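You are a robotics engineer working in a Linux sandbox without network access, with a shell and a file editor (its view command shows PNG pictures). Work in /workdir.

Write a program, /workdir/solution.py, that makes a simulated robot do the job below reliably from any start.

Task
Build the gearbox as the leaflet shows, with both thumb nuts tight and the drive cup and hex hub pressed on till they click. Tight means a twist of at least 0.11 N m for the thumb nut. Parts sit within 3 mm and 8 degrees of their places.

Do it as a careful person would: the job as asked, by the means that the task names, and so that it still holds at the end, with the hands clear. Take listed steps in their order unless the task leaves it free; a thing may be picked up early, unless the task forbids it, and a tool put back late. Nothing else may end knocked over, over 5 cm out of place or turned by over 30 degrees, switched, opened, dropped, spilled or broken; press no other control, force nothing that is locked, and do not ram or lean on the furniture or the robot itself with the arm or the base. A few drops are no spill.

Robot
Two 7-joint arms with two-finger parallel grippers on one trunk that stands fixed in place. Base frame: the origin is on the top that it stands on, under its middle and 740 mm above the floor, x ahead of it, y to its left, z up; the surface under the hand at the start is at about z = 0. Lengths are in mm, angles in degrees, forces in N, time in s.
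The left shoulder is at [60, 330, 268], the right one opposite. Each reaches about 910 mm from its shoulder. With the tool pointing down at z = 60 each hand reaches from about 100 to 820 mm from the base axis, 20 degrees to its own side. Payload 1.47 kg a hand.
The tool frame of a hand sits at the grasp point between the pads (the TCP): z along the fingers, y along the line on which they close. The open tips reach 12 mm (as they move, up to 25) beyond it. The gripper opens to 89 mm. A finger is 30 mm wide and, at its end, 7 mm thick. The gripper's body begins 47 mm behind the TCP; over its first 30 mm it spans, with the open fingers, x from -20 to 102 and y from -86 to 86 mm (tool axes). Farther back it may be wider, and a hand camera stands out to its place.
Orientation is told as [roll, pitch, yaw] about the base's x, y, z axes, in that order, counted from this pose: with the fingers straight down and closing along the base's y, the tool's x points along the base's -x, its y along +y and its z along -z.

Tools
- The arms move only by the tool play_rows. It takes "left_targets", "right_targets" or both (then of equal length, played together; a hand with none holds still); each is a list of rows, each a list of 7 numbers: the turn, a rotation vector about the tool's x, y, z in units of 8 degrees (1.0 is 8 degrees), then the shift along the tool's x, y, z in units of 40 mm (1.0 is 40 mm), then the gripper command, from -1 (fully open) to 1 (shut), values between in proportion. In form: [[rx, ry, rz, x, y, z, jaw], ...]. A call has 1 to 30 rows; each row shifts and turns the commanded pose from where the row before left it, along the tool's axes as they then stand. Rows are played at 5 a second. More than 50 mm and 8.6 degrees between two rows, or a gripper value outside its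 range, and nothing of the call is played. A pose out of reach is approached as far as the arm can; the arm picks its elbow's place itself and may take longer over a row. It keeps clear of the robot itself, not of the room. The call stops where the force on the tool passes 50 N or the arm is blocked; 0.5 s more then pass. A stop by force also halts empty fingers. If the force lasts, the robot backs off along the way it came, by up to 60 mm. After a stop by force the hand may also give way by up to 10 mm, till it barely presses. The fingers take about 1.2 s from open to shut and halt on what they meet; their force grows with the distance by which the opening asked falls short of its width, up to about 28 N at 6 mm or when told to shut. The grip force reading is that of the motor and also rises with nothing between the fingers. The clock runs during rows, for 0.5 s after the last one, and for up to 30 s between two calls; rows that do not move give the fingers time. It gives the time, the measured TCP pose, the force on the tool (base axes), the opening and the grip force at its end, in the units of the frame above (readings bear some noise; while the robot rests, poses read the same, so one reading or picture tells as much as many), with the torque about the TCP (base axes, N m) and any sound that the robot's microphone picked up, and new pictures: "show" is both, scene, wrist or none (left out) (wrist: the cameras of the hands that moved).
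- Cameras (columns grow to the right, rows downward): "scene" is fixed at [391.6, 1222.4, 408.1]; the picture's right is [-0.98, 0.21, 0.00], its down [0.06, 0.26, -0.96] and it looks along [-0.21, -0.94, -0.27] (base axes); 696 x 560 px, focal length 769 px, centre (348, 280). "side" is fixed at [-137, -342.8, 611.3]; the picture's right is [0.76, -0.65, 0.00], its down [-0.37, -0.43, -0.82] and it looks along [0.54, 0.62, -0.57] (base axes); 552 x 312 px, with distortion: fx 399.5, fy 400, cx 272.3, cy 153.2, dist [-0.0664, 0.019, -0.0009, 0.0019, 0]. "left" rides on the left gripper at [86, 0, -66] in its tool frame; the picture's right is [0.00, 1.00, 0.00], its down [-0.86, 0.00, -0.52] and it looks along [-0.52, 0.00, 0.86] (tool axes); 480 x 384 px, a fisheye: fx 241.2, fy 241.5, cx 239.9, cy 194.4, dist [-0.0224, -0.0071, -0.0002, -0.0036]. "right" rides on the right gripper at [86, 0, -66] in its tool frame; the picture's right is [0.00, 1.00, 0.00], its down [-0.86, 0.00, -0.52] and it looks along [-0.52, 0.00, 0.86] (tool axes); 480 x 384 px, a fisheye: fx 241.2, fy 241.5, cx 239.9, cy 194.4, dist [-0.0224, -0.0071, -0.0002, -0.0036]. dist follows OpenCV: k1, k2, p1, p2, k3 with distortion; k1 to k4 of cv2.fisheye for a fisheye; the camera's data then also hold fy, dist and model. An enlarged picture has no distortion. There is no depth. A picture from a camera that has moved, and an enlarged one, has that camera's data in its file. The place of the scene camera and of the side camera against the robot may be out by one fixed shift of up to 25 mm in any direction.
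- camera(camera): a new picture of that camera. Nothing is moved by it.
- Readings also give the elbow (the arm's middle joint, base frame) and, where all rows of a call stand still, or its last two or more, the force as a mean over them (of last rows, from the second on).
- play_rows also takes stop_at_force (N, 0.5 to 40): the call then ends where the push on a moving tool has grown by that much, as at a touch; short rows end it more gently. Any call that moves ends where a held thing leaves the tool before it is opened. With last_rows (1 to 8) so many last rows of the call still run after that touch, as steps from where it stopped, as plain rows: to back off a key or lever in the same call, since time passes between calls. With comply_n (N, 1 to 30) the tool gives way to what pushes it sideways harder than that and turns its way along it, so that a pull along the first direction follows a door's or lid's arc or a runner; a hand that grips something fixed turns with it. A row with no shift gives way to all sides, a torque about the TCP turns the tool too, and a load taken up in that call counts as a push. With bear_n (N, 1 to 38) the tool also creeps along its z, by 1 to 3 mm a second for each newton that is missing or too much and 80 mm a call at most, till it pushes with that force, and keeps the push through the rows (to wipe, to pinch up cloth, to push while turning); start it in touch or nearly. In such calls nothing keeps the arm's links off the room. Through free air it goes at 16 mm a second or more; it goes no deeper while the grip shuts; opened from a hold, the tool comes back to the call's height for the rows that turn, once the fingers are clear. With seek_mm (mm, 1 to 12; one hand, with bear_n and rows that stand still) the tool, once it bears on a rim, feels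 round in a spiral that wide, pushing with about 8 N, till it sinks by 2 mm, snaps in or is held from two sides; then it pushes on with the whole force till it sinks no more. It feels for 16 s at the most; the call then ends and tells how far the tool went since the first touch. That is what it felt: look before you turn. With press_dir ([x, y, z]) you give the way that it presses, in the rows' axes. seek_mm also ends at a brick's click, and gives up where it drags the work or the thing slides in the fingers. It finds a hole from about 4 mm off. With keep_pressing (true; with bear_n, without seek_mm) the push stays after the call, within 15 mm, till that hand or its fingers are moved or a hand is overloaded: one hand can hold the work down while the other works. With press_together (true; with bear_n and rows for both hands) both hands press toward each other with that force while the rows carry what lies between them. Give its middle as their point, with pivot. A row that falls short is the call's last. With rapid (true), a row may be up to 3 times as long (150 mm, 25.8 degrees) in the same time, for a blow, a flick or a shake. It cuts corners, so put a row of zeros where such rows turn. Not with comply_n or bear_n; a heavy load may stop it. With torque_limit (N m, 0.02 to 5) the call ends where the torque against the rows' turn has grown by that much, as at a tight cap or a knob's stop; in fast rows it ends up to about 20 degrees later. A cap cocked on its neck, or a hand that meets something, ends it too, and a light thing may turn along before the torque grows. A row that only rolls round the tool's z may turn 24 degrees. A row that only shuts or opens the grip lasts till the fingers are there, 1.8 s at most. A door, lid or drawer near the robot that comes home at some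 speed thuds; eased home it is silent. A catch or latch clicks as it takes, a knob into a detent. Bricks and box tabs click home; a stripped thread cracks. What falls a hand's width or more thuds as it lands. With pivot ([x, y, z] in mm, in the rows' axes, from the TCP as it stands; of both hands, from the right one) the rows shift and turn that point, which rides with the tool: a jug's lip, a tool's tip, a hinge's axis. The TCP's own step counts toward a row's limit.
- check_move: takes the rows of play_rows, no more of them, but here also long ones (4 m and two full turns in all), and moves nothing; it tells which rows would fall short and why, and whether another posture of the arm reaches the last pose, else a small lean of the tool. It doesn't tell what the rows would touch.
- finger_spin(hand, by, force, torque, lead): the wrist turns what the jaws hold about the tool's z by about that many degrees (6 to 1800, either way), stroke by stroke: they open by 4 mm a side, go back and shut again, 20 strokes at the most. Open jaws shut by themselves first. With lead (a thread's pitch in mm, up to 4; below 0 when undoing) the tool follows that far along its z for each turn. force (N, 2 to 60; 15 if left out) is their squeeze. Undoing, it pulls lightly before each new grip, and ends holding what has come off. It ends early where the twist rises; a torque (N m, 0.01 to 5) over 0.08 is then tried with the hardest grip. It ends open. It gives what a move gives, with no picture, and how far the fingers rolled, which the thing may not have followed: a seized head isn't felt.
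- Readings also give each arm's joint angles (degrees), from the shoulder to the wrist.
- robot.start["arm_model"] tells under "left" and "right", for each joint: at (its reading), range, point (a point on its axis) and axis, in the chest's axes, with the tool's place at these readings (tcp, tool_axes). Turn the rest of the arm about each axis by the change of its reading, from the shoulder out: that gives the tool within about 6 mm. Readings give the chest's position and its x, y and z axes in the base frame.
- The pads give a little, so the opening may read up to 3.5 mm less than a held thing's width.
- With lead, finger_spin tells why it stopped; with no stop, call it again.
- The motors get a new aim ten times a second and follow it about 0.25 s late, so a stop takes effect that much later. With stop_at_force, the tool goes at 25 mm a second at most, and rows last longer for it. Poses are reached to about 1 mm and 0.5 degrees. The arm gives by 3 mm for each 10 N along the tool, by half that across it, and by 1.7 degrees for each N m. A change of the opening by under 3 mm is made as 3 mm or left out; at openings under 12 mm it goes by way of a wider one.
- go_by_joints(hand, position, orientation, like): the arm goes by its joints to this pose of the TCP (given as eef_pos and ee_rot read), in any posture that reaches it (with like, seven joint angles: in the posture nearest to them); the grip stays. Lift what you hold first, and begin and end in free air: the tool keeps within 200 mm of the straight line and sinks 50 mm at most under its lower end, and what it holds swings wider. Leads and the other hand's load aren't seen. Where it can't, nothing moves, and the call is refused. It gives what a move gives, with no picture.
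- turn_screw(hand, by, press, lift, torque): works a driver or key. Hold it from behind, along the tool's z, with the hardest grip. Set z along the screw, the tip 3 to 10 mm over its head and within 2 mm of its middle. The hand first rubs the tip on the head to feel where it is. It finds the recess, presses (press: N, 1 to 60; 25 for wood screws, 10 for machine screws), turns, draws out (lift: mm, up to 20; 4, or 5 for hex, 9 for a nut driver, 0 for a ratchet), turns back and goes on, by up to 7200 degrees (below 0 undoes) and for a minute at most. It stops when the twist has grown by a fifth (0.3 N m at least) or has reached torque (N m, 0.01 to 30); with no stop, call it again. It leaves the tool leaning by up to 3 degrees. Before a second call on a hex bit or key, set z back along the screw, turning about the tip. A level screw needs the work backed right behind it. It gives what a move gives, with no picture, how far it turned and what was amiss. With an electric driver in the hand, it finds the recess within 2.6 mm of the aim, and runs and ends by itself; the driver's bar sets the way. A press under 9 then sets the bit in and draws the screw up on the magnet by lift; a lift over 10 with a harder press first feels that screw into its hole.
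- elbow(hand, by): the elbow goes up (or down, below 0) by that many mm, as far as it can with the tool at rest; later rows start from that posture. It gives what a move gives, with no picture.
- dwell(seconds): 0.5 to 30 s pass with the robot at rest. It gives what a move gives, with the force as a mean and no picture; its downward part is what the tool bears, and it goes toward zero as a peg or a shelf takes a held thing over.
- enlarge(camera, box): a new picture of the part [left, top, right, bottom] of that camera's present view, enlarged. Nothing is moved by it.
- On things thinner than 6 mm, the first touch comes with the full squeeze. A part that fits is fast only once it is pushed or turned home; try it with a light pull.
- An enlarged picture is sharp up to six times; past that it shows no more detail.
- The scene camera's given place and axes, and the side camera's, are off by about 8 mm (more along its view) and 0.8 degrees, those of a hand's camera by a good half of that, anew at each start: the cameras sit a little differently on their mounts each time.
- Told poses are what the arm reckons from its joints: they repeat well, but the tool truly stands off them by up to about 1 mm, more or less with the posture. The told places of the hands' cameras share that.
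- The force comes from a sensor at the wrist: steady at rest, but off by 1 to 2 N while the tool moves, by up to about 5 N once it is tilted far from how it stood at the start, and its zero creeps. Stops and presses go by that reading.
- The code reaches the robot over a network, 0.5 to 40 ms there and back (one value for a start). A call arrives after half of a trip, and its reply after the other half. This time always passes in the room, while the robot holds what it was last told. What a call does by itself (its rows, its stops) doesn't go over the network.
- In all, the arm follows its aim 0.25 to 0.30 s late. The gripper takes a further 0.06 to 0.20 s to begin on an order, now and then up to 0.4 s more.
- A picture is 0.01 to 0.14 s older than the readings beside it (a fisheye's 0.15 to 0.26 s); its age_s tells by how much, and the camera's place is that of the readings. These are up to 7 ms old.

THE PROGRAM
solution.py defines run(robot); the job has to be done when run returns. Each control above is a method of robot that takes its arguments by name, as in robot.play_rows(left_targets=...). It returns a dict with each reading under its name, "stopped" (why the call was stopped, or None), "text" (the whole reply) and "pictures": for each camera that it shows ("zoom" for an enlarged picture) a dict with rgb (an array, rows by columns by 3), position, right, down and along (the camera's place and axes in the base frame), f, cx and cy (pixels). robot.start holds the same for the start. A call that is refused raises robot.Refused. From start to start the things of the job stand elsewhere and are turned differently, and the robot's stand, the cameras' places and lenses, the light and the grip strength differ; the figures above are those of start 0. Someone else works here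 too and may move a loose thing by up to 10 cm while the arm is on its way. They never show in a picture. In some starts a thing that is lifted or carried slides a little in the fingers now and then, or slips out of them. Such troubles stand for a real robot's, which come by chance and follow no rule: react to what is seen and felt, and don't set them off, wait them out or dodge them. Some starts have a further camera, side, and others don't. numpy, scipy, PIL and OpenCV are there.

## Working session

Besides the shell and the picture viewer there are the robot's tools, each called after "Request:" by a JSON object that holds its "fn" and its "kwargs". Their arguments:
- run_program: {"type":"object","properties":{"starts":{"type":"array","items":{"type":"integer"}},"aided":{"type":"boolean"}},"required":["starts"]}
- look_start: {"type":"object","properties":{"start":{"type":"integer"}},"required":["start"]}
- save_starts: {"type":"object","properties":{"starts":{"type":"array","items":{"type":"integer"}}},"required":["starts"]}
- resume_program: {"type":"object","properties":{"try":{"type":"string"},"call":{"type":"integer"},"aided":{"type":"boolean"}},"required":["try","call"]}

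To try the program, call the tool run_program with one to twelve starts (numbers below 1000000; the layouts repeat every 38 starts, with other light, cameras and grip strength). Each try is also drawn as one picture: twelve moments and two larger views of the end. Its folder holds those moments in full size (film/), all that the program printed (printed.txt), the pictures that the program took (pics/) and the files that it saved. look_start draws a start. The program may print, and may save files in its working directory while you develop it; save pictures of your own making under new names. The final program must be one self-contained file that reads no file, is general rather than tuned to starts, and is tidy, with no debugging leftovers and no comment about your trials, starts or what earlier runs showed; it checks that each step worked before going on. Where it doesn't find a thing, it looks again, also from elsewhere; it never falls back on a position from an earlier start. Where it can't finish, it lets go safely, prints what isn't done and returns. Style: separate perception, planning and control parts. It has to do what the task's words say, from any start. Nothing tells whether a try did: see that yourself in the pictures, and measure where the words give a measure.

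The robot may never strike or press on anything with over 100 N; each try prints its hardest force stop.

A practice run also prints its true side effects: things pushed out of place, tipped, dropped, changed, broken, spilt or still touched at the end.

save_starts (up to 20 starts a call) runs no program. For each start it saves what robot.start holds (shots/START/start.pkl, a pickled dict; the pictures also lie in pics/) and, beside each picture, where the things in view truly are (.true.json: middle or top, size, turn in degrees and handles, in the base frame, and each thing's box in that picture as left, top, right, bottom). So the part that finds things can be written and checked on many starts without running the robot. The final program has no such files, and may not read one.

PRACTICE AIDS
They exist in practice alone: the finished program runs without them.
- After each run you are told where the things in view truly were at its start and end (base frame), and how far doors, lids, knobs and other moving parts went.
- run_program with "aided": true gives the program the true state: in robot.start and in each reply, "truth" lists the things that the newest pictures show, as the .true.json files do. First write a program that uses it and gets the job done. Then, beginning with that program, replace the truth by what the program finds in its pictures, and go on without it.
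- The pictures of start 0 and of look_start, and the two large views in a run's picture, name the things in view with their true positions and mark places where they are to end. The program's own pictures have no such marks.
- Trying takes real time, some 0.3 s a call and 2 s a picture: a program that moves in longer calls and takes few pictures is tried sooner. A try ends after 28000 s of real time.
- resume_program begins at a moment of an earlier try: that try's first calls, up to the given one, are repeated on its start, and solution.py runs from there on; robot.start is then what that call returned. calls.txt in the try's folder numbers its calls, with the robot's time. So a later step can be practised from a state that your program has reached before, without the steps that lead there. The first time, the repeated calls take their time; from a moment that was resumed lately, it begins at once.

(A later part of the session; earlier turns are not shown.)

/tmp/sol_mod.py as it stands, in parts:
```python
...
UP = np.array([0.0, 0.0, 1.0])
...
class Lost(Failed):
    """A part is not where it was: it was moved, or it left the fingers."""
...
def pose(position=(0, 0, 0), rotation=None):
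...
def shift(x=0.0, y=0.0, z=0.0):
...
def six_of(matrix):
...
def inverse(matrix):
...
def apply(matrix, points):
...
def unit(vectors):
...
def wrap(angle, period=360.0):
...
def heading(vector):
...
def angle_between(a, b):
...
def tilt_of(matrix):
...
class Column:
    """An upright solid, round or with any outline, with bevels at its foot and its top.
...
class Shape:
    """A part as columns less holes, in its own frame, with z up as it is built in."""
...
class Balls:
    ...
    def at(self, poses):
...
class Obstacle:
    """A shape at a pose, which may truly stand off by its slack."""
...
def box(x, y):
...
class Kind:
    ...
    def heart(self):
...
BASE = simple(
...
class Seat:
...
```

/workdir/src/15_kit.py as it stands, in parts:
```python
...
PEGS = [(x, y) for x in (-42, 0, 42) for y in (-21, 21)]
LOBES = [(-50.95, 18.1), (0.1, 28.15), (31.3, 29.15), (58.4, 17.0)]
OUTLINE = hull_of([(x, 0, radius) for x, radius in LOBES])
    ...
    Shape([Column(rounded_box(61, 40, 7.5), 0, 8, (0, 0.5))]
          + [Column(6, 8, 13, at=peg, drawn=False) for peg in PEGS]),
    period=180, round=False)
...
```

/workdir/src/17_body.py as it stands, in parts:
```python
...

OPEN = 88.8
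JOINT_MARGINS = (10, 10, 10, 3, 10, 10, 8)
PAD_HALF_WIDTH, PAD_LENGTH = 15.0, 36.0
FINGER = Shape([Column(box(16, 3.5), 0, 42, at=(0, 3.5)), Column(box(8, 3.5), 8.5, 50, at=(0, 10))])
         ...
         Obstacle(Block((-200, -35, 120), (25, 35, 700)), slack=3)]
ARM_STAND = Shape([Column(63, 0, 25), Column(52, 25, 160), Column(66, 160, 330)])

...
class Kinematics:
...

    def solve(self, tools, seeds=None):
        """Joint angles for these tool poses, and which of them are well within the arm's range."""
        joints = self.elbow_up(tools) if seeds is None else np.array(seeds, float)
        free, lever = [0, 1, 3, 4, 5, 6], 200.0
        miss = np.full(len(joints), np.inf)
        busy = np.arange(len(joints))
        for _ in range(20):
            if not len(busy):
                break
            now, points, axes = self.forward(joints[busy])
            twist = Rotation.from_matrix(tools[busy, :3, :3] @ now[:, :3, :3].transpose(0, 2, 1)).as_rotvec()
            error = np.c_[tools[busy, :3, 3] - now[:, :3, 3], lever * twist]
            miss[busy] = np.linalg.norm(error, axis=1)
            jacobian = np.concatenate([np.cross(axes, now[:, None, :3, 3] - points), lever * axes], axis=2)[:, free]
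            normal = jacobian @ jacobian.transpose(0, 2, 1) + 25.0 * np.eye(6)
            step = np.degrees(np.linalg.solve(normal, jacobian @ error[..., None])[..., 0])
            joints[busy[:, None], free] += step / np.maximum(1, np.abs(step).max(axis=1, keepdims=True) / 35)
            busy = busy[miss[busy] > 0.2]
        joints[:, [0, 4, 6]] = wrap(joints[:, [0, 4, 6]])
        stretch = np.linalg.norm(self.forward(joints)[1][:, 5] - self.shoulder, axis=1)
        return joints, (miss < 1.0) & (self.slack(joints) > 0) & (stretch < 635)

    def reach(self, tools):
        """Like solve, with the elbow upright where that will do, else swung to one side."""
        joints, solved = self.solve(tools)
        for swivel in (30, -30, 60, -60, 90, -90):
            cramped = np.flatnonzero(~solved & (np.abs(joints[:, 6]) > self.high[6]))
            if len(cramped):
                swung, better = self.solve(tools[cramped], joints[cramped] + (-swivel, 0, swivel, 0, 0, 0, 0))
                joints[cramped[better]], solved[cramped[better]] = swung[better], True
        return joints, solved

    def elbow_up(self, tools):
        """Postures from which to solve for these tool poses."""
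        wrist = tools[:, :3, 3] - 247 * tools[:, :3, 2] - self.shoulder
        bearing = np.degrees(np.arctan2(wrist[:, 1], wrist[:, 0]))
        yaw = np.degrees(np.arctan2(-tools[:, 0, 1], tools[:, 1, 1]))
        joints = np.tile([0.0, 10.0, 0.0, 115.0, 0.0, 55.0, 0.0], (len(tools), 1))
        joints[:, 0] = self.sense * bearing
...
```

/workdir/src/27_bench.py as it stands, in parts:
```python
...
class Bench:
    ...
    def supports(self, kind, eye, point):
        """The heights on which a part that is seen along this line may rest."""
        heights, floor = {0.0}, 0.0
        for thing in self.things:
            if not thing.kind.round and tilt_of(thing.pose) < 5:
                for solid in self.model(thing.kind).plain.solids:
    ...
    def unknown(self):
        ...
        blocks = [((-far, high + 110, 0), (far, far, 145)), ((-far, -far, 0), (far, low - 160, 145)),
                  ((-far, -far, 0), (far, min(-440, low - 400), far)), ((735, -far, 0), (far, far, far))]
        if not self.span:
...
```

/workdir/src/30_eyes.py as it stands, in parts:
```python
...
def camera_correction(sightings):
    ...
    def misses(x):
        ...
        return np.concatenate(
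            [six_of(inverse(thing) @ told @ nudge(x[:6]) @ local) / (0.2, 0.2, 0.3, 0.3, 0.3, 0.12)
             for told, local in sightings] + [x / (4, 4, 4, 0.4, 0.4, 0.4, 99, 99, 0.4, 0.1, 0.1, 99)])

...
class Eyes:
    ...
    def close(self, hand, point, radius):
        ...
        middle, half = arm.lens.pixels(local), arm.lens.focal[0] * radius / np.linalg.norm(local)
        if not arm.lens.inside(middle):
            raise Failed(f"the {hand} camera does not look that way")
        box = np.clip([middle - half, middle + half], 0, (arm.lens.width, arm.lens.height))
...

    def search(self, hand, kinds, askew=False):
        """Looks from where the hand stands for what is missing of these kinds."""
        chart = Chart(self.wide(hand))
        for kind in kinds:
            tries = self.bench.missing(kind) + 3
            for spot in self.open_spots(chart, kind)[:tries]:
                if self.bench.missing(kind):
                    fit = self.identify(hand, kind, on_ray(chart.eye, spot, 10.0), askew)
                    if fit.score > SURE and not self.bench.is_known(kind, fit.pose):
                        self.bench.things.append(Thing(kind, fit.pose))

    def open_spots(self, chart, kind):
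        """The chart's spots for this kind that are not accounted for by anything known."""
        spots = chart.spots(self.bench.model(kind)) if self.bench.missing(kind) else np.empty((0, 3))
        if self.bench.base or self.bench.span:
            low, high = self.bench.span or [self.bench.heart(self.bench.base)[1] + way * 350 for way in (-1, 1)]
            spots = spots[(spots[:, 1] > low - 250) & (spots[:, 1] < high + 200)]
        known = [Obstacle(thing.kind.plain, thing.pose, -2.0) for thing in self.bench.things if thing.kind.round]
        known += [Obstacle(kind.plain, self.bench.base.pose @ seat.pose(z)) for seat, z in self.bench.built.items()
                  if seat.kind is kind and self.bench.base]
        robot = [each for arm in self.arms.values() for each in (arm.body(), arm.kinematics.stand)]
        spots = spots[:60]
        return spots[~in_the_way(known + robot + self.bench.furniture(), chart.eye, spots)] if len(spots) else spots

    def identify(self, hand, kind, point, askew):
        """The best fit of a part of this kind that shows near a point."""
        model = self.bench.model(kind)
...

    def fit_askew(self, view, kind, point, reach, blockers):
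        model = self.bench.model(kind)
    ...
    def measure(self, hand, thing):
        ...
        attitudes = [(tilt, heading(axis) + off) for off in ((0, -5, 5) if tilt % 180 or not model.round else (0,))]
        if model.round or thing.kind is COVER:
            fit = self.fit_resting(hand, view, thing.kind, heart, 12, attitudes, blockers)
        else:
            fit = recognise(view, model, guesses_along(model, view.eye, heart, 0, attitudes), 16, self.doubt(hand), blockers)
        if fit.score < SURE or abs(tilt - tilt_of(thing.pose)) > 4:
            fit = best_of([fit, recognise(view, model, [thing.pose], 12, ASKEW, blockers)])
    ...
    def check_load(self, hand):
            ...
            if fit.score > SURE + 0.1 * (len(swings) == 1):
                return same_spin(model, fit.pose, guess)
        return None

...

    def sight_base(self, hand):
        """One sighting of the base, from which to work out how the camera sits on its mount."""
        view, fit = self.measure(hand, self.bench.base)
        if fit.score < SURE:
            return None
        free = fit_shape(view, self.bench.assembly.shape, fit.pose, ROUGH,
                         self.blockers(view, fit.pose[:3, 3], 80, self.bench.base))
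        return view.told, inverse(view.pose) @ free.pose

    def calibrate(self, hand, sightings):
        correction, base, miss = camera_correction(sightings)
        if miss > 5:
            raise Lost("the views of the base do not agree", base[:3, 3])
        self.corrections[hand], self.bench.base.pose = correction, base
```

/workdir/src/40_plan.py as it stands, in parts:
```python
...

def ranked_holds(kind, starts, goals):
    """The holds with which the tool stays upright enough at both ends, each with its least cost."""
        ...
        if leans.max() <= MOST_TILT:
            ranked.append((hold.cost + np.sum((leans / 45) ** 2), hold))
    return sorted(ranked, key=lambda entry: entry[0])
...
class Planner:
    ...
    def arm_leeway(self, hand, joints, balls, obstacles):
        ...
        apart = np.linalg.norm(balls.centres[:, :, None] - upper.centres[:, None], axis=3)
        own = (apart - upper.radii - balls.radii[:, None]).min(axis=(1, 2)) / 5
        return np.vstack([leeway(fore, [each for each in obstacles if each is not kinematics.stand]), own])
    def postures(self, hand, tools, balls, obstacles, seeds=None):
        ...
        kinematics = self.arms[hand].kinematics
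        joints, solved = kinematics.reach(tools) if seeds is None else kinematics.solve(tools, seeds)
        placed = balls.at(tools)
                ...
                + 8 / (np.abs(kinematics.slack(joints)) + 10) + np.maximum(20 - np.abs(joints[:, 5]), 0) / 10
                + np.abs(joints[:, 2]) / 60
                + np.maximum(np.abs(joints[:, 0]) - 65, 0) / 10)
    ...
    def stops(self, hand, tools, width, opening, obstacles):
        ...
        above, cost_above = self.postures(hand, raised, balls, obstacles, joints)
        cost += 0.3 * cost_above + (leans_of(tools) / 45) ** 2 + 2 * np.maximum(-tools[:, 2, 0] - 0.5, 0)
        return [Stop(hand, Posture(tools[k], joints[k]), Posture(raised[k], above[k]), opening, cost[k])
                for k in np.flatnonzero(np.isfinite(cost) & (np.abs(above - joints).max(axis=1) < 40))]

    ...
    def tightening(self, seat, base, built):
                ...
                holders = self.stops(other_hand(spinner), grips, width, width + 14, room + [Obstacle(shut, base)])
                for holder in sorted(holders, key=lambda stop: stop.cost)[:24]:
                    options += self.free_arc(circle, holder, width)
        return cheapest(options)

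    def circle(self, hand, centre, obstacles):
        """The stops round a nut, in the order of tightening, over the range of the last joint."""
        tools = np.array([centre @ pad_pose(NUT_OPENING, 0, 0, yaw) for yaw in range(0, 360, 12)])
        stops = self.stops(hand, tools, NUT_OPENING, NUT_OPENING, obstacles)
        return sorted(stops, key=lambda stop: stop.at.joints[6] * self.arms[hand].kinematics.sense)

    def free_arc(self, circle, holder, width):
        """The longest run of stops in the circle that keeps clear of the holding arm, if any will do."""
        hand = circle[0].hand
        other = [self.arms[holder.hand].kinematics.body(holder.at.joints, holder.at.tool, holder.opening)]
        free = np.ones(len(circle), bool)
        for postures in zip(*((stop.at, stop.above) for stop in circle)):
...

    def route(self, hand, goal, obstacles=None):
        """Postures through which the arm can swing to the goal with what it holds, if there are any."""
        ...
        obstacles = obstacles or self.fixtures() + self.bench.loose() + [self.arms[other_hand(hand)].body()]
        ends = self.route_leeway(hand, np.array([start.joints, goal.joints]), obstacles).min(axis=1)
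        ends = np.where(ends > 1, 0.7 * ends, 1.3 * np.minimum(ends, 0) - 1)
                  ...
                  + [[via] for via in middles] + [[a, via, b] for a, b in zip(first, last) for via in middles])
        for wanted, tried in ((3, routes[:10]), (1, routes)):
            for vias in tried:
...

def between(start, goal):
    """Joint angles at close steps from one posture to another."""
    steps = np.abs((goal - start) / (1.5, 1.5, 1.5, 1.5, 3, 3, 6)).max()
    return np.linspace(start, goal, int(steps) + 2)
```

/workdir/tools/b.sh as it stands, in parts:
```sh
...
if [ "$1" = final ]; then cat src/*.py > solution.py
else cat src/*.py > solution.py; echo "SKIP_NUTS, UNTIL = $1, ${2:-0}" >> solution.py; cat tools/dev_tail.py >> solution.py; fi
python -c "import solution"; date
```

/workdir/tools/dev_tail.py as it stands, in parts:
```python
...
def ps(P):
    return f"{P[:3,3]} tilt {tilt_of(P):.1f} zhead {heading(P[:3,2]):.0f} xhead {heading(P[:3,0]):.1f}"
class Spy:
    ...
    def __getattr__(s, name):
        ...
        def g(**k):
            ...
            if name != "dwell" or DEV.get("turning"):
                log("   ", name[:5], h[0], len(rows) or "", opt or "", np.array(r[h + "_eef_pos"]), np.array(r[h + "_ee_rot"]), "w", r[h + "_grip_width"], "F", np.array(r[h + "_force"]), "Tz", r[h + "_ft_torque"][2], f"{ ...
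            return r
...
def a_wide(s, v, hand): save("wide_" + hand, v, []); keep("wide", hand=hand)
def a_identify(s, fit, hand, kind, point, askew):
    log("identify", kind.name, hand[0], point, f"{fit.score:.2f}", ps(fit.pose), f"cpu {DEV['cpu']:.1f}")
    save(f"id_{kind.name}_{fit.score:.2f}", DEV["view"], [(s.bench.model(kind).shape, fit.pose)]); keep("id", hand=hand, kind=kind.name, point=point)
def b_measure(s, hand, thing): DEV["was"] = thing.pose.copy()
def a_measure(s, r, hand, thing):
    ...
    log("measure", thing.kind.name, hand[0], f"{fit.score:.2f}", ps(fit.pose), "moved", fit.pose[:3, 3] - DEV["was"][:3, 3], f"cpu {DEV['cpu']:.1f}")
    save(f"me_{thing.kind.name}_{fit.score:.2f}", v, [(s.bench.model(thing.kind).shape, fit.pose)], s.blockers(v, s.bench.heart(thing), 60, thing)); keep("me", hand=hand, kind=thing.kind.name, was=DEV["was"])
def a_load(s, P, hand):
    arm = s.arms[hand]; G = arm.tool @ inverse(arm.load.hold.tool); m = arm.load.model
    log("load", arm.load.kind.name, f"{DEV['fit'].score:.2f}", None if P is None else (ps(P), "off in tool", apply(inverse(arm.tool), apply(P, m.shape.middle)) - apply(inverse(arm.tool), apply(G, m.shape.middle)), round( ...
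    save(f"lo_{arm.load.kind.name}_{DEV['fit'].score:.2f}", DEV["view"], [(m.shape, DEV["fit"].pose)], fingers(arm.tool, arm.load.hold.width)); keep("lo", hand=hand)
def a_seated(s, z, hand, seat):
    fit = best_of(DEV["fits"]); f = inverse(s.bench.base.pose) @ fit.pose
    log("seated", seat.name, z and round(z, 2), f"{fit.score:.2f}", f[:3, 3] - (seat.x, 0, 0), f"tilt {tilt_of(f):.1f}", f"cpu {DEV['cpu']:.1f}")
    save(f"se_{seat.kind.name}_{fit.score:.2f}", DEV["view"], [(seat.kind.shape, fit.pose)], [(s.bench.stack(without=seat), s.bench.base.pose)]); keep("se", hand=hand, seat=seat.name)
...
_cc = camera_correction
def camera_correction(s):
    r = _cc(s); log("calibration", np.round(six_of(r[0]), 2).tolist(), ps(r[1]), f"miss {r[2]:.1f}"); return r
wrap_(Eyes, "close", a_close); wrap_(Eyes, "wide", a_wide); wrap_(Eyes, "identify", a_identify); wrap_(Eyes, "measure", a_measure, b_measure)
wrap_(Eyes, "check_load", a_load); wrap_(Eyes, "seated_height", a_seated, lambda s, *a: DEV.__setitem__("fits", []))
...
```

View /workdir/v/a.png

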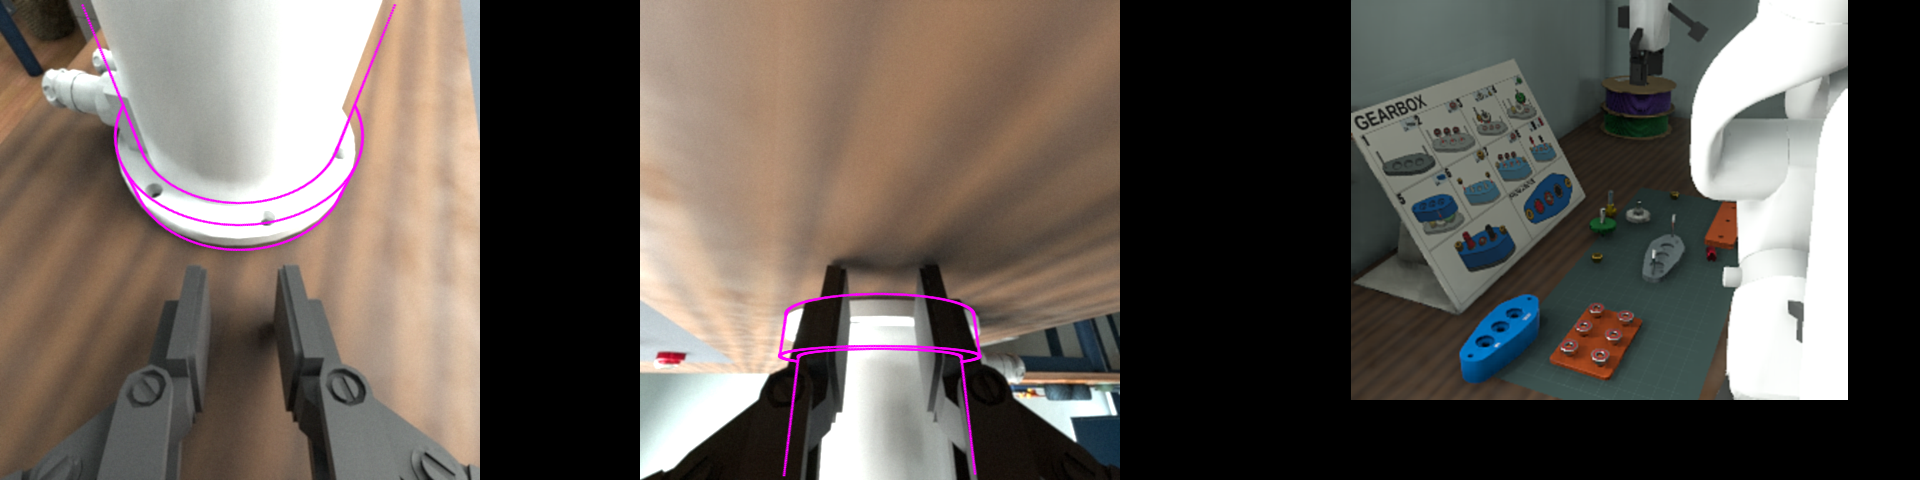

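```bash
cd /workdir && python - <<'EOF'
import sys; sys.path.insert(0,'tools')
from ed import *
f='src/17_body.py'
sub(f,"ARM_STAND = Shape([Column(63, 0, 25), Column(52, 25, 160), Column(66, 160, 330)])","ARM_STAND = Shape([Column(63, 0, 9), Column(48, 9, 160), Column(66, 160, 330), Column(box(32, 24), 9, 75, at=(-70, 0))])")
block(f,'    def solve(self, tools, seeds=None):','    def elbow_up','''    def solve(self, tools, seeds=None):
        """Joint angles for these tool poses, and which of them are well within the arm's range.

        The elbow stays as in the seeds, or upright, unless the last joint would pass its end.
        """
        joints, solved = self.converge(tools, self.elbow_up(tools) if seeds is None else seeds, 2)
        for swivel, side in itertools.product((0, 60, -60), (1, -1)):
            cramped = np.flatnonzero(~solved & (np.abs(joints[:, 6]) > self.high[6]))
            if len(cramped):
                swung = joints[cramped] + (-swivel, 0, swivel, 0, 0, 0, 0)
                swung[:, 6] = side * np.sign((joints if seeds is None else np.array(seeds))[cramped, 6]) * (self.high[6] - 1)
                swung, better = self.converge(tools[cramped], swung, 6)
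                joints[cramped[better]], solved[cramped[better]] = swung[better], True
        return joints, solved

    def converge(self, tools, seeds, fixed):
        """Newton's method from these seeds, with one joint held still."""
        joints = np.array(seeds, float)
        free, lever = np.delete(np.arange(7), fixed), 200.0
        miss = np.full(len(joints), np.inf)
        busy = np.arange(len(joints))
        for _ in range(20):
            if not len(busy):
                break
            now, points, axes = self.forward(joints[busy])
            twist = Rotation.from_matrix(tools[busy, :3, :3] @ now[:, :3, :3].transpose(0, 2, 1)).as_rotvec()
            error = np.c_[tools[busy, :3, 3] - now[:, :3, 3], lever * twist]
            miss[busy] = np.linalg.norm(error, axis=1)
            jacobian = np.concatenate([np.cross(axes, now[:, None, :3, 3] - points), lever * axes], axis=2)[:, free]
            normal = jacobian @ jacobian.transpose(0, 2, 1) + 25.0 * np.eye(6)
            step = np.degrees(np.linalg.solve(normal, jacobian @ error[..., None])[..., 0])
            joints[busy[:, None], free] += step / np.maximum(1, np.abs(step).max(axis=1, keepdims=True) / 35)
            busy = busy[miss[busy] > 0.2]
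        joints[:, ::2] = wrap(joints[:, ::2])
        stretch = np.linalg.norm(self.forward(joints)[1][:, 5] - self.shoulder, axis=1)
        return joints, (miss < 1.0) & (self.slack(joints) > 0) & (stretch < 635) & (np.abs(joints[:, 2]) < 110)

''')
f='src/40_plan.py'
sub(f,"kinematics.reach(tools) if seeds is None else kinematics.solve(tools, seeds)","kinematics.solve(tools, seeds)")
sub(f,"np.abs(joints[:, 2]) / 60","np.minimum(np.abs(joints[:, 2]) / 5, 2)")
sub(f,"(np.abs(above - joints).max(axis=1) < 40))]","(np.abs(above - joints) < (70, 40, 70, 40, 40, 40, 40)).all(axis=1))]")
sub(f,"cost += 0.3 * cost_above + (leans_of(tools) / 45) ** 2 + 2 * np.maximum(-tools[:, 2, 0] - 0.5, 0)","cost += 0.3 * cost_above + lean_cost(leans_of(tools)) + 2 * np.maximum(-tools[:, 2, 0] - 0.5, 0)")
sub(f,"np.sum((leans / 45) ** 2), hold))","lean_cost(leans).sum(), hold))")
sub(f,"def ranked_holds(","""def lean_cost(leans):
    return (leans / 45) ** 2 + np.clip((leans - 5) / 25, 0, 0.4)


def ranked_holds(""")
sub(f,"""        for wanted, tried in ((3, routes[:10]), (1, routes)):""","""        detours = ([via, end] for via in self.detours(hand, start.joints, goal.joints, obstacles) for end in (goal, last[0]))
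        for wanted, tried in ((3, routes[:10]), (1, itertools.chain(routes, detours))):""")
sub(f,"""

def between(start, goal):""",'''
    def detours(self, hand, start, goal, obstacles):
        """Roomy postures scattered round the way from one posture to another."""
        kinematics, random = self.arms[hand].kinematics, np.random.default_rng(0)
        joints = start + random.random((400, 1)) * (goal - start) + random.normal(size=(400, 7)) * (25, 15, 5, 15, 5, 15, 60)
        joints = joints[kinematics.slack(joints) > 0]
        joints = joints[self.route_leeway(hand, joints, obstacles).min(axis=0) > 3][:50]
        yield from (Posture(*each) for each in zip(kinematics.forward(joints)[0], joints))


def between(start, goal):''')
sub(f,"""        detours = ([via, end] for via in self.detours(hand, start.joints, goal.joints, obstacles) for end in (goal, last[0]))
""","""        detours = ([a, via, b] for via in self.detours(hand, start.joints, goal.joints, obstacles)
                   for a, b in ((start, goal), (first[0], last[0])))
""")
sub(f,"""        stops = self.stops(hand, tools, NUT_OPENING, NUT_OPENING, obstacles)
""","""        stops = [stop for stop in self.stops(hand, tools, NUT_OPENING, NUT_OPENING, obstacles) if abs(stop.at.joints[6]) < 160]
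""")
EOF
sed -i 's/K.reach/K.solve/' /tmp/w2.py; bash tools/m2.sh 3 12 13 26 32 11 20 23
```

```text
12 29s calls 305 swings 82 base:l0>REST0 gear:r50 arc216 gear:r35 arc216 cup:r60>REST90 cup:r30>60 hub:r28>60
fit the hex hub: neither hand can get at the hex hub
26 55s calls 246 swings 63 gear:r15>15 gear:l50 arc264 gear:r35 arc228 cup:r30>60
11 13s calls 278 swings 77 nut:l15>15 gear:r35 arc240 gear:l60 arc264 cup:l30>60 hub:r28>60
tighten the IN thumb nut: there is no free route for the right arm
23 22s calls 311 swings 82 base:l0>REST0 bear:l30>30 cove:l15>15 gear:l35 gear:r50 arc264 gear:l35 arc240 bear:l30>30 bear:l30>30 cup:r45>45 hub:r43>45
fit the OUT bearing in the cover: neither hand can get at the bearing
3 35s calls 242 swings 75 gear:r15>15 gear:l30>30 gear:r35 arc228 gear:l60 arc264 bear:l30>30 bear:l30>30
tighten the OUT thumb nut: there is no free route for the right arm
13 22s calls 224 swings 58 base:l30>REST0 bear:l30>30 bear:l30>30 gear:l35 arc240 gear:l35 gear:l35 gear:l35 gear:l35
fit the OUT thumb nut: neither hand can get at the thumb nut
32 25s calls 172 swings 52 bear:r30>30 gear:r35 arc240
tighten the OUT thumb nut: there is no free route for the left arm
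20 16s calls 301 swings 78 base:l0>REST0 gear:r15>15 gear:l35 arc264 gear:r35 gear:r60 arc264 cup:l30>60 hub:l58>30
```

```bash
cd /workdir && python /tmp/dbg.py 13 | cut -c1-300; python /tmp/dbg.py 20 | cut -c1-300;  python /tmp/w2.py 32 nut right | head -4; python /tmp/w2.py 26 hub right | head -4; python tools/why.py 26 hub | grep "'r'";  python tools/why.py 32 nut | grep "'r'"; python /tmp/w2.py 3 bearing left | head; python tools/why.py 3 bearing | grep "'l'"
```

```text
right from [ 390. -330.  350.] [  0.  -28.6   0.  123.8   0.   84.8   0. ] to [233.9   0.  149.9] [  62.2  -12.2    0.   143.7    0.    48.5 -153.8] other [361.9   1.1  74.1] base [300.   0.  -2.] ['base:l30>REST0', 'bear:l30>30', 'bear:l0>0', 'bear:l30>30', 'gear:l0>0', 'gear:l0>0', 'gear:l0>0', 'c
18 18 ('Balls', array([355. ,  29.1, 128.1]), array([0., 0., 0.])) [45.8 42.1 38.2 34.3 30.4 23.2 17.7 15.7 16.  10.8  2.3 -2.   3.8  7.5  8. ] 7.996368144980963
26 18  [3.  2.3 1.7 1.2 0.8 0.5 0.4 0.3 0.3 0.4 0.5 0.8 1.2 1.6 2. ] 2.0419106266907194
left from [224.8 615.8 350. ] [-60.  -28.6   0.  123.8   0.   84.8  -0. ] to [222.8 -33.  149.9] [ 65.8  -7.5   0.  138.9   0.   48.5  77.8] other [334.2  30.   74.1] base [280.   0.  -2.] ['base:l0>REST0', 'bear:r0>0', 'bear:r0>0', 'bear:r0>0', 'gear:r0>0', 'gear:r15>15', 'gear:r0>0', 'cove:r0>0', 
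18 18 ('Balls', array([332.1,   7.7, 127.2]), array([0., 0., 0.])) [16.3 12.4 12.1 13.  50.4 43.3 36.  28.5 21.2 13.6  2.3 -3.4 -2.9 -3.   2.9] 2.8714791674491664
13.8 tilt -60 17.7 0 [-4.  15.8 21.5] [124.   21.7 -44.8 152.7  13.3  73.9 166. ] True
10.6 tilt -60 17.7 0 [ -4.  -15.8  21.5] [  16.3   20.8   43.4  153.3   -9.4   72.7 -166. ] True
-3.8 tilt 30 17.7 3 [-46.   0. -95.] [ 74.3 -26.3   0.  179.   -0.4  57.3  -0.4] False
-4.0 tilt 30 17.7 3 [-46.   0. -95.] [ 66.3 -26.7   0.  179.3   3.7  57.3   3.4] False
19.4 tilt -60 24.0 0 [  4.  -19.   21.4] [-120.7   20.4   37.3  151.2   -9.2   73.5 -166. ] True
5.2 tilt 30 24.0 3 [-46.   0. -95.] [-77.5 -23.5   0.  177.4   1.2  56.2   5.1] True
-1.6 tilt -47 15.8 5 [  0.   44.5 -45. ] [-55.8 -10.5  37.8 173.8 -16.1  58.4 166. ] True
-8.7 tilt -47 19.3 0 [  0.   45.7 -45. ] [-50.1 -12.   30.4 175.7 -17.9  58.3 166. ] True
(0, 'r') {'hand:stand': 14}
(15, 'r') {'hand:stand': 27, 'hand:top': 3}
(30, 'r') {'hand:top': 13, 'hand:stand': 18, 'above': 1}
(45, 'r') {'hand:top': 16, 'hand:stand': 10}
(60, 'r') {'hand:top': 11, 'hand:stand': 4, 'hand:Block[    0 -1080    72]': 1}
(0, 'r') {'hand:stand': 72}
(15, 'r') {'hand:stand': 142, 'hand:top': 2}
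(30, 'r') {'hand:top': 41, 'hand:stand': 103}
(45, 'r') {'hand:top': 71, 'hand:stand': 73}
(60, 'r') {'hand:top': 85, 'hand:trunk': 5, 'hand:stand': 48, 'above': 6}
31.2 tilt 30 22 0 [-14.   15.5  23.9] [ 56.9 -16.5   0.  172.2  -1.9  54.3  -1.6] True
30.8 tilt -60 22 0 [ 11.5 -18.   21.4] [102.6  23.1 -41.  148.7  11.1  75.3 166. ] True
30.7 tilt 30 22 0 [-14.  -15.5  23.9] [ 48.8 -16.6   0.  172.2   2.4  54.3   1.9] True
30.4 tilt -60 22 0 [11.5 18.  21.4] [   3.3   23.    40.8  148.8  -10.5   75.1 -166. ] True
4.9 tilt -45 22 2 [ 92.   0. -68.] [  47.    -9.5  -39.3  170.2   13.5   59.6 -166. ] True
4.9 tilt -45 22 2 [ 92.   0. -68.] [ 56.4  -9.4  41.5 169.7 -12.9  59.7 166. ] True
2.0 tilt 15 22 3 [-46.   0. -95.] [ 32.1 -54.4   0.  189.6   9.3  57.9  26.2] False
2.0 tilt 15 22 3 [-46.   0. -95.] [ 73.9 -53.6   0.  189.3  -9.1  57.5 -25.3] False
-0.6 tilt -30 22 3 [ 92.   0. -68.] [  16.3  -26.6    0.   180.    18.6   54.4 -163.4] False
-1.3 tilt -30 22 3 [ 92.   0. -68.] [ 89.5 -26.1   0.  179.6 -18.2  54.3 163.8] False
(0, 'l') {'hand:stand': 72}
(15, 'l') {'hand:stand': 134, 'hand:bearing': 5, 'hand:bearing rack': 5}
(30, 'l') {'hand:stand': 102, 'hand:bearing rack': 36, 'above': 5, 'ik j4': 1}
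(45, 'l') {'hand:bearing rack': 53, 'hand:stand': 73, 'above': 1, 'hand:bearing': 9, 'hand:cluster gear': 2, 'hand:top': 6}
(60, 'l') {'hand:bearing rack': 27, 'hand:Block[  0 955  72]': 3, 'hand:stand': 31, 'hand:trunk': 1, 'hand:top': 34}
```

```bash
cd /workdir && python - <<'EOF'
import sys; sys.path.insert(0,'tools')
from mock import *
from collections import defaultdict
job=set(N)|{'leaflet'}; D=defaultdict(list)
for n in range(38):
    T=layout(n); ys=[t['centre'][1] for t in T if t['name'] in N]; 
    for t in T:
        if t['name'] not in job: D[t['name']].append((t['centre'][0],t['centre'][1]-(min(ys) if t['centre'][1]<min(ys) else max(ys)),t['foot_top_z'][1],*t.get('size',[0,0])[:2]))
for k,v in D.items():
    v=np.array(v); print(k,len(v),'x',v[:,0].min(),v[:,0].max(),'dy',v[:,1].min(),v[:,1].max(),'top',v[:,2].max(),v[0,3:])
for n,kind,hand in ((32,'nut','right'),(26,'hub','right'),(3,'bearing','left')):
    np.random.seed(n); R,J,W,log=make(n); P=J.planner; J.attempt(*J.steps[0]); K=J.arms[hand].kinematics
    t=[t for t in J.bench.things if kind in t.kind.name and t.kind.sections][0]; obs=P.obstacles(hand)
    for h in S.holds_of(t.kind):
        b=S.hand_balls(h.width+7,h.width); T=S.turns_of(t.kind,t.pose)@h.tool; T=T[S.leans_of(T)<61]
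        if not len(T): continue
        q,c=P.postures(hand,T,b,obs)
        for k in np.flatnonzero(np.isfinite(c))[:2]:
            U=S.shift(z=75)@T[k:k+1]; qa,ca=P.postures(hand,U,b,obs,q[k:k+1])
            print(n,q[k],qa[0],ca,K.solve(U,q[k:k+1])[1],'hand',S.leeway(b.at(U),obs).min().round(1),'arm',P.arm_leeway(hand,qa,b.at(U),obs)[[-1,-2],0])
EOF
```

```text
bump stop 2 x 250.0 250.0 dy 262.0 273.0 top 13.0 [13. 13.]
short spring 3 x 265.0 265.0 dy 206.0 225.0 top 18.0 [27. 27.]
rod end 2 x 360.0 360.0 dy 118.0 139.0 top 40.0 [12. 10.]
32 [ -33.4   15.3   48.4  162.8    6.8   64.8 -166. ] [  53.5  -12.2  -36.7  163.7   11.2   83.7 -166. ] [inf] [ True] hand 1.1 arm [-2.9 30.2]
32 [ -17.7   16.7   44.6  159.5    3.5   67.  -166. ] [  81.7  -11.   -53.2  160.3    7.6   84.3 -166. ] [inf] [ True] hand 2.2 arm [-2.  25.2]
26 [-55.8 -10.5  37.8 173.8 -16.1  58.4 166. ] [-50.  -37.4  37.8 172.8  -2.2  79.8 147.4] [inf] [ True] hand 0.6 arm [-3.3 24.4]
26 [-77.5 -23.5   0.  177.4   1.2  56.2   5.1] [-77.7 -43.    0.  172.7   0.9  80.4   5.4] [inf] [ True] hand 2.0 arm [-1.6 21. ]
3 [  32.2  -12.5  -23.3  171.7   15.1   62.1 -166. ] [  29.7  -33.5  -23.3  169.3    7.9   82.4 -154.4] [inf] [ True] hand 0.7 arm [-3.6 27.8]
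3 [ 94.3 -15.5  11.5 175.  -20.6  62.1 166. ] [ 97.5 -37.1  11.5 172.5 -14.4  84.2 155.9] [inf] [ True] hand -2.2 arm [-3.1 19.5]
3 [ 71.7 -28.5   0.  178.  -10.5  59.7 -10.7] [ 73.2 -46.5   0.  172.4  -8.4  83.1 -13.6] [inf] [ True] hand 3.0 arm [-1.7 17.4]
3 [ 64.2 -26.5   0.  176.5  -6.2  59.6  -6.2] [ 65.  -44.    0.  171.1  -5.   82.5  -8. ] [inf] [ True] hand 3.2 arm [-1.5 16.9]
```

```bash
cd /workdir && python - <<'EOF'
import sys; sys.path.insert(0,'tools')
from ed import *
f='src/40_plan.py'
sub(f,"own = (apart - upper.radii - balls.radii[:, None])","own = (apart - LINK_RADIUS - balls.radii[:, None])")
sub('src/17_body.py',"OPEN = 88.8\n","OPEN = 88.8\nLINK_RADIUS = 62.0\n")
sub('src/27_bench.py',"min(-440, low - 400)","min(-455, low - 450)")
block(f,'    def route(self, hand, goal, obstacles=None):','        ends = self.route_leeway','''    def route(self, hand, goal, obstacles=None, start=None):
        """Postures through which the arm can swing to the goal with what it holds, if there are any.

        From a given start, only the plain routes are tried.
        """
        arm, plain = self.arms[hand], start is not None
        start = start or Posture(arm.tool, arm.joints)
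        obstacles = obstacles or self.fixtures() + self.bench.loose() + [self.arms[other_hand(hand)].body()]
''')
sub(f,"(1, itertools.chain(routes, detours))):","(1, routes[:10] if plain else itertools.chain(routes, detours))):")
block(f,'''                for holder in sorted(holders, key=lambda stop: stop.cost)[:24]:''','    def circle(','''                for holder in sorted(holders, key=lambda stop: stop.cost)[:24]:
                    options += self.free_arc(circle, holder, width)
        for option in sorted(options, key=lambda option: option.cost)[:12]:
            hand, around = option.spinner.hand, room + [Obstacle(shut, base), self.body_at(option.holder)]
            if self.route(hand, option.spinner.above, around, self.parking(hand)):
                return option
        return None

    def body_at(self, stop):
        return self.arms[stop.hand].kinematics.body(stop.at.joints, stop.at.tool, stop.opening)

''')
sub(f,"""        hand = circle[0].hand
        other = [self.arms[holder.hand].kinematics.body(holder.at.joints, holder.at.tool, holder.opening)]
""","""        hand, other = circle[0].hand, [self.body_at(holder)]
""")
EOF
bash tools/m2.sh 3 12 13 26 32 11 20 23 0 25
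```

```text
12 29s calls 301 swings 80 base:l0>REST0 gear:r50 arc216 gear:r35 arc216 cup:r30>REST90 cup:r30>60 hub:r28>60
26 23s calls 282 swings 73 gear:r15>15 gear:l50 arc264 gear:r35 arc228 cup:r30>60 hub:r30>REST88 hub:r43>45
11 14s calls 278 swings 77 nut:l15>15 gear:r35 arc240 gear:l60 arc264 cup:l30>60 hub:r28>60
23 21s calls 289 swings 67 base:l0>REST0 bear:l30>30 cove:l15>15 gear:l35 arc240 gear:l35 arc240 bear:l30>30 bear:l30>30 cup:r45>45 hub:r43>45
25 13s calls 307 swings 92 gear:r50 arc264 gear:l60 arc264 bear:r30>30 cup:r30>60 hub:l28>60
3 22s calls 302 swings 86 gear:r15>15 gear:l30>30 gear:r35 arc228 gear:l60 arc264 bear:l30>30 bear:l30>30 bear:l30>30 cup:r30>60 hub:r43>45
13 30s calls 309 swings 82 base:l30>REST0 bear:l30>30 bear:l30>30 gear:l35 arc240 gear:l35 arc204 cup:r45>45 hub:r2>REST88 hub:l58>30
32 18s calls 283 swings 74 bear:r30>30 gear:r35 arc240 nut:r60>60 gear:l35 arc156 bear:l30>30 bear:l30>30 cup:r45>45 hub:r58>30
20 16s calls 294 swings 77 base:l0>REST0 gear:r15>15 gear:l35 arc264 gear:r50 arc228 cup:l30>60 hub:l58>30
0 35s calls 280 swings 64 bear:l30>30 bear:l30>30 nut:l15>15 gear:r35 arc216 gear:l35 arc180 bear:l30>30 cup:l30>REST90 cup:r30>60 hub:r43>45
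```

```bash
cd /workdir && cat > tools/pk.py <<'EOF'
import sys; sys.path.insert(0,'/workdir/tools')
from vis import *
S=load(); np.set_printoptions(suppress=True,precision=2,linewidth=200)
KN={k.name:k for k in S.KINDS}; SN={s.name:s for s in S.SEATS}
class FakeArm:
    def __init__(s,d):
        s.tool,s.joints,s.width=d['tool'],d['joints'],d['width']
        s.load=d['load'] and S.Load(KN[d['load'][0]],KN[d['load'][0]],S.Hold(d['load'][1],d['load'][2]))
    shapes=S.Arm.shapes
def get(f):
    d=pickle.load(open(f,'rb')); d['pic']['rgb']=cv2.imdecode(d['pic']['rgb'],1); return d
def eyes(d):
    B=S.Bench(); B.things=[S.Thing(KN[k],P) for k,P in d['things']]; B.leaflets=d['leaflets']; B.span=d['span']
    for n,z in d['built'].items(): B.build(SN[n],z)
    E=S.Eyes(None,{h:FakeArm(a) for h,a in d['arms'].items()},B); E.corrections=dict(d['corr'])
    E.close=lambda h,p,r:E.view(h,d['pic']); E.wide=lambda h:E.view(h,d['pic'])
    return E
def files(run,pat='*'): return sorted(glob.glob(f'/workdir/runs/{run}/pk/{pat}.pkl'))
def ps(P): return f"{P[:3,3]} tilt {S.tilt_of(P):.1f} xhead {S.heading(P[:3,0]):.1f}"
EOF
python - <<'EOF'
import sys; sys.path.insert(0,'tools')
from pk import *
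for run,idx in (('020_start6',(0,3)),('020_start6',(3,6)),('020_start8',(0,3)),('020_start8',(3,6))):
    D=[get(f) for f in files(run,'*_me')[idx[0]:idx[1]]]; V=[]; L=[]
    for d in D:
        E=eyes(d); E.corrections={}; v=E.close(d['hand'],0,0); b=E.bench.base; bl=E.blockers(v,b.pose[:3,3],80,b)
        fit=S.best_of([S.recognise(v,S.BASE,S.guesses_along(S.BASE,v.eye,E.bench.heart(b),z,[(0,S.heading(b.pose[:3,0]))]),16,S.ROUGH,bl) for z in (-6,0,6)])
        V.append((v,bl)); L.append(S.inverse(v.pose)@fit.pose)
    for it in range(3):
        c,base,miss=S.camera_correction([(v.told,l) for (v,_),l in zip(V,L)])
        print(run,S.six_of(c),ps(base),round(miss,1))
        if it==2:
            for (v,_),l in zip(V,L): print('    ',S.six_of(S.inverse(base)@v.told@c@l))
        L=[]
        for v,bl in V:
            v.pose=v.told@c; f=S.fit_shape(v,S.BASE.shape,base,S.ROUGH,bl); L.append(S.inverse(v.pose)@f.pose)
EOF
```

```text
020_start6 [-1.41  1.85  3.93 -0.04  0.42  0.05] [ 318.53 -192.86    0.01] tilt 0.1 xhead -87.6 5.1
020_start6 [ 0.01  1.56  4.48 -0.13  0.06  0.34] [ 318.15 -192.56    0.02] tilt 0.1 xhead -87.9 3.2
020_start6 [ 0.93  1.19  4.87 -0.24 -0.18  0.53] [ 317.89 -192.35    0.02] tilt 0.2 xhead -88.2 2.5
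     [ 0.11 -0.48 -0.75 -0.57  0.46  0.09]
     [ 0.37  0.34  0.61 -0.05 -0.31 -0.22]
     [-0.48  0.14  0.16 -0.53  0.54  0.13]
020_start6 [ 3.9   1.33 -2.36 -0.17 -0.06 -0.05] [ 319.91 -193.52   -0.03] tilt 0.1 xhead -87.7 2.4
020_start6 [ 4.13  1.05 -1.99 -0.25 -0.12 -0.11] [ 319.84 -193.39   -0.03] tilt 0.1 xhead -87.6 2.2
020_start6 [ 4.14  1.02 -1.96 -0.25 -0.12 -0.12] [ 319.83 -193.39   -0.03] tilt 0.1 xhead -87.6 2.2
     [ 0.01 -0.42 -0.24 -0.1   0.03  0.26]
     [-0.3   0.15  0.5   0.45  0.67 -0.1 ]
     [ 0.29  0.26 -0.28  0.16 -0.46 -0.16]
020_start8 [ 0.27  0.96 -8.21 -0.14 -0.16  0.67] [406.95 -65.97  -0.09] tilt 0.1 xhead -17.0 3.5
020_start8 [ 0.24  0.98 -8.26 -0.13 -0.15  0.69] [406.95 -65.97  -0.09] tilt 0.1 xhead -17.0 3.5
020_start8 [ 0.23  0.99 -8.26 -0.13 -0.15  0.68] [406.95 -65.97  -0.09] tilt 0.1 xhead -17.0 3.5
     [-0.01 -0.4  -0.97  0.02  0.35 -0.08]
     [ 0.35  0.2  -0.12  0.26 -0.19  0.04]
     [-0.34  0.21  1.04 -0.07  0.41  0.05]
020_start8 [-1.8  -0.21 -9.78 -0.23  0.4  -0.34] [407.46 -66.55  -0.08] tilt 0.0 xhead -16.2 4.1
020_start8 [-1.77 -0.19 -9.89 -0.22  0.39 -0.32] [407.46 -66.55  -0.08] tilt 0.0 xhead -16.2 4.0
020_start8 [-1.76 -0.19 -9.9  -0.22  0.39 -0.32] [407.46 -66.55  -0.08] tilt 0.0 xhead -16.2 4.0
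     [ 0.13  0.2   0.42  0.06 -0.16 -0.07]
     [ 0.13 -0.27 -1.19 -0.16 -0.12  0.06]
     [-0.26  0.07  0.73  0.25  0.45  0.01]
```

```bash
cd /workdir && python - <<'EOF'
import sys; sys.path.insert(0,'tools')
from ed import *
f='src/30_eyes.py'
sub(f,"(0.2, 0.2, 0.3, 0.3, 0.3, 0.12)","(0.25, 0.25, 0.6, 0.4, 0.4, 0.15)")
sub(f,"x / (4, 4, 4, 0.4, 0.4, 0.4,","x / (4, 4, 7, 0.35, 0.35, 0.35,")
sub(f,'''        if not arm.lens.inside(middle):
            raise''','''        if not arm.lens.inside(middle, -half / 2):
            raise''')
block(f,'    def search(self, hand, kinds, askew=False):','    def identify(','''    def search(self, hand, kinds, askew=False):
        """Looks from where the hand stands for what is missing of these kinds."""
        chart = Chart(self.wide(hand))
        for kind in kinds:
            for spot in self.open_spots(chart, kind)[:self.bench.missing(kind) + 3]:
                if self.bench.missing(kind):
                    alike = [other for other in KINDS if other.colour is kind.colour and self.bench.missing(other)]
                    thing = self.identify(hand, alike, on_ray(chart.eye, spot, 10.0), askew)
                    if thing and not self.bench.is_known(thing.kind, thing.pose):
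                        self.bench.things.append(thing)

    def open_spots(self, chart, kind):
        """The chart's spots for this kind that are not accounted for by anything known."""
        spots = chart.spots(self.bench.model(kind)) if self.bench.missing(kind) else np.empty((0, 3))
        if self.bench.base or self.bench.span:
            low, high = self.bench.span or [self.bench.heart(self.bench.base)[1] + way * 350 for way in (-1, 1)]
            spots = spots[(spots[:, 1] > low - 250) & (spots[:, 1] < high + 200)]
        known = [Obstacle(thing.kind.plain, thing.pose, -2.0) for thing in self.bench.things
                 if thing.kind.round or thing.kind.colour is kind.colour]
        known += [Obstacle(kind.plain, self.bench.base.pose @ seat.pose(z)) for seat, z in self.bench.built.items()
                  if seat.kind is kind and self.bench.base]
        robot = [each for arm in self.arms.values() for each in (arm.body(), arm.kinematics.stand)]
        spots = spots[:60]
        return spots[~in_the_way(known + robot + self.bench.furniture(), chart.eye, spots)] if len(spots) else spots

''')
block(f,'    def identify(','    def fit_askew(','''    def identify(self, hand, kinds, point, askew):
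        """The thing of one of these kinds that shows near a point, if there is one."""
        size = max(self.bench.model(kind).shape.size for kind in kinds)
        reach = 18 + size / 5
        radius = max(62, 1.15 * size + reach)
        view = self.close(hand, point, radius)
        blockers = self.blockers(view, point, radius)
        fits = {}
        for kind in kinds:
            model = self.bench.model(kind)
            fit = self.fit_resting(hand, view, kind, point, reach, orientations(model, model.rests), blockers)
            if fit.score < SURE and askew:
                fit = best_of([fit, self.fit_askew(view, kind, point, reach, blockers)])
            if fit.score > 0.7 * SURE:
                fit = best_of([fit, recognise(view, model, [fit.pose], reach / 2, self.doubt(hand), blockers)])
            fits[kind] = self.maybe_askew(view, model, fit, blockers)
        kind = max(kinds, key=lambda kind: fits[kind].score)
        return Thing(kind, fits[kind].pose) if fits[kind].score > SURE else None

    def fit_resting(self, hand, view, kind, point, reach, attitudes, blockers):
        model = self.bench.model(kind)
        if hand not in self.corrections and len(attitudes) < 10:
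            supports = (-7.0, 0.0, 7.0)
        else:
            supports = self.bench.supports(kind, view.eye, point)
        return best_of([recognise(view, model, guesses_along(model, view.eye, point, support, attitudes),
                                  reach, self.doubt(hand), blockers) for support in supports])

''')
sub(f,'''        if model.round or thing.kind is COVER:
            fit = self.fit_resting(hand, view, thing.kind, heart, 12, attitudes, blockers)
        else:
            fit = recognise(view, model, guesses_along(model, view.eye, heart, 0, attitudes), 16, self.doubt(hand), blockers)
''','''        fit = self.fit_resting(hand, view, thing.kind, heart, 16 if thing.kind is BASE else 12, attitudes, blockers)
''')
sub(f,'''                return same_spin(model, fit.pose, guess)
''','''                return likeliest(model, same_spin(model, fit.pose, guess), guess, view.eye)
''')
sub(f,'''def camera_correction(''','''def likeliest(kind, seen, guess, eye):
    """The pose of a part in the fingers, from where it is seen and where it was gripped.

    A picture tells the distance of a small part poorly, and a part slides down rather than aside.
    """
    middle = apply(guess, kind.shape.middle)
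    offset, ray = apply(seen, kind.shape.middle) - middle, unit(middle - eye)
    slide = (0.3 + np.linalg.norm(offset) / 10) ** 2 * np.eye(3) + 3.0 ** 2 * np.outer(UP, UP)
    blur = 0.3 ** 2 * np.eye(3) + 1.5 ** 2 * np.outer(ray, ray)
    return pose(slide @ np.linalg.solve(slide + blur, offset) - offset) @ seen


def camera_correction(''')
block(f,'    def sight_base(self, hand):',None,'''    def sight_base(self, hand):
        """One sighting of the base: the view, the fitted pose, and what may hide a part of it."""
        view, fit = self.measure(hand, self.bench.base)
        return (view, fit.pose, self.blockers(view, fit.pose[:3, 3], 80, self.bench.base)) if fit.score > SURE else None

    def calibrate(self, hand, sightings):
        """Works out how the camera sits on its mount, and where the base stands."""
        views, poses, blockers = zip(*sightings)
        for _ in range(3):
            fits = [recognise(view, self.bench.assembly, [guess], 3, ROUGH, hiding)
                    for view, guess, hiding in zip(views, poses, blockers)]
            correction, base, miss = camera_correction([(view.told, inverse(view.pose) @ fit.pose)
                                                        for view, fit in zip(views, fits)])
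            poses = [base] * len(views)
            for view in views:
                view.pose = view.told @ correction
        if miss > 5:
            raise Lost("the views of the base do not agree", base[:3, 3])
        self.corrections[hand], self.bench.base.pose = correction, base


''')
f='src/27_bench.py'
sub(f,'''        heights, floor = {0.0}, 0.0
        for thing in self.things:''','''        if kind is BASE or not kind.sections:
            return [0.0]
        heights, floor = {0.0, RACK_SHOULDER * (kind is BEARING)}, 0.0
        for thing in self.things:''')
sub(f,"if not thing.kind.round and tilt_of(thing.pose) < 5:","if not thing.kind.round and thing.kind is not kind and tilt_of(thing.pose) < 5:")
f='src/15_kit.py'
sub(f,"Column(6, 8, 13, at=peg","Column(6, 8, RACK_SHOULDER, at=peg")
sub(f,"LOBES = [","RACK_SHOULDER = 13.0\nLOBES = [")
f='tools/dev_tail.py'
block(f,'def a_identify','def b_measure','''def a_identify(s, thing, hand, kinds, point, askew):
    fit = best_of(DEV["fits"]); kind = thing.kind if thing else kinds[0]; P = thing.pose if thing else fit.pose
    log("identify", kind.name, hand[0], point[:2], f"{fit.score:.2f}", ps(P) if thing else "-", f"cpu {DEV['cpu']:.0f}")
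    save(f"id_{kind.name}_{fit.score:.2f}", DEV["view"], [(s.bench.model(kind).shape, P)]); keep("id", hand=hand, kind=kind.name, point=point)
''')
sub(f,'wrap_(Eyes, "identify", a_identify)','wrap_(Eyes, "identify", a_identify, lambda s, *a: DEV.__setitem__("fits", []))')
sub(f,'''return f"{P[:3,3]} tilt {tilt_of(P):.1f} zhead {heading(P[:3,2]):.0f} xhead {heading(P[:3,0]):.1f}"''','''return f"{P[:3,3]} t{tilt_of(P):.1f} h{heading(P[:3,2 if tilt_of(P)>10 else 0]):.1f}"''')
sub(f,''', f"cpu {DEV['cpu']:.1f}")
    save(f"me_''',''')
    save(f"me_''')
sub(f,'''None if P is None else (ps(P), "off in tool", apply(inverse(arm.tool), apply(P, m.shape.middle)) - apply(inverse(arm.tool), apply(G, m.shape.middle)), round(angle_between(P[:3, 2], G[:3, 2]), 1)), f"cpu {DEV['cpu']:.1f}")''','''*([None] if P is None else ["raw/used", *[apply(inverse(arm.tool), apply(Q, m.shape.middle)) - apply(inverse(arm.tool), apply(G, m.shape.middle)) for Q in (DEV["fit"].pose, P)], round(angle_between(P[:3, 2], G[:3, 2]), 1)]))''')
sub(f,'''f"tilt {tilt_of(f):.1f}", f"cpu {DEV['cpu']:.1f}")''','''f"t{tilt_of(f):.1f}")''')
sub(f,'''r["stopped"] or "", extra or "")''','''(r["stopped"] or "")[:90].replace("the force on the tool changed by as much as was asked", "FORCE"), extra or "")''')
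EOF
cat > tools/lg.sh <<'EOF'
#!/bin/bash
# lg.sh run [from] [to] : the log without the moves; with a 4th argument, with them
awk -v a=${2:-0} -v b=${3:-99999} -v m=${4:-0} '{n=substr($0,2,4)+0} n>=a&&n<=b&&(m||$0!~/s\]     /)&&$0!~/s\] DONE/' /workdir/runs/$1/log.txt | sed -E 's/^\[ *([0-9]+) +([0-9]+)s\]/\1/; s/ +/ /g; s/\[ /[/g; s/ \]/]/g; s/stop_at_force/saf/; s/\. /.0 /g; s/; the comm.*//' | cut -c1-170
EOF
chmod +x tools/lg.sh; python tools/mock.py 6; tools/b.sh 1 0
```

```text
The gearbox is built.
6 10s calls 257 swings 64 gear:r50 arc264 gear:l35 arc216 cup:r30>60 hub:r28>60
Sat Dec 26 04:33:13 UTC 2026
```

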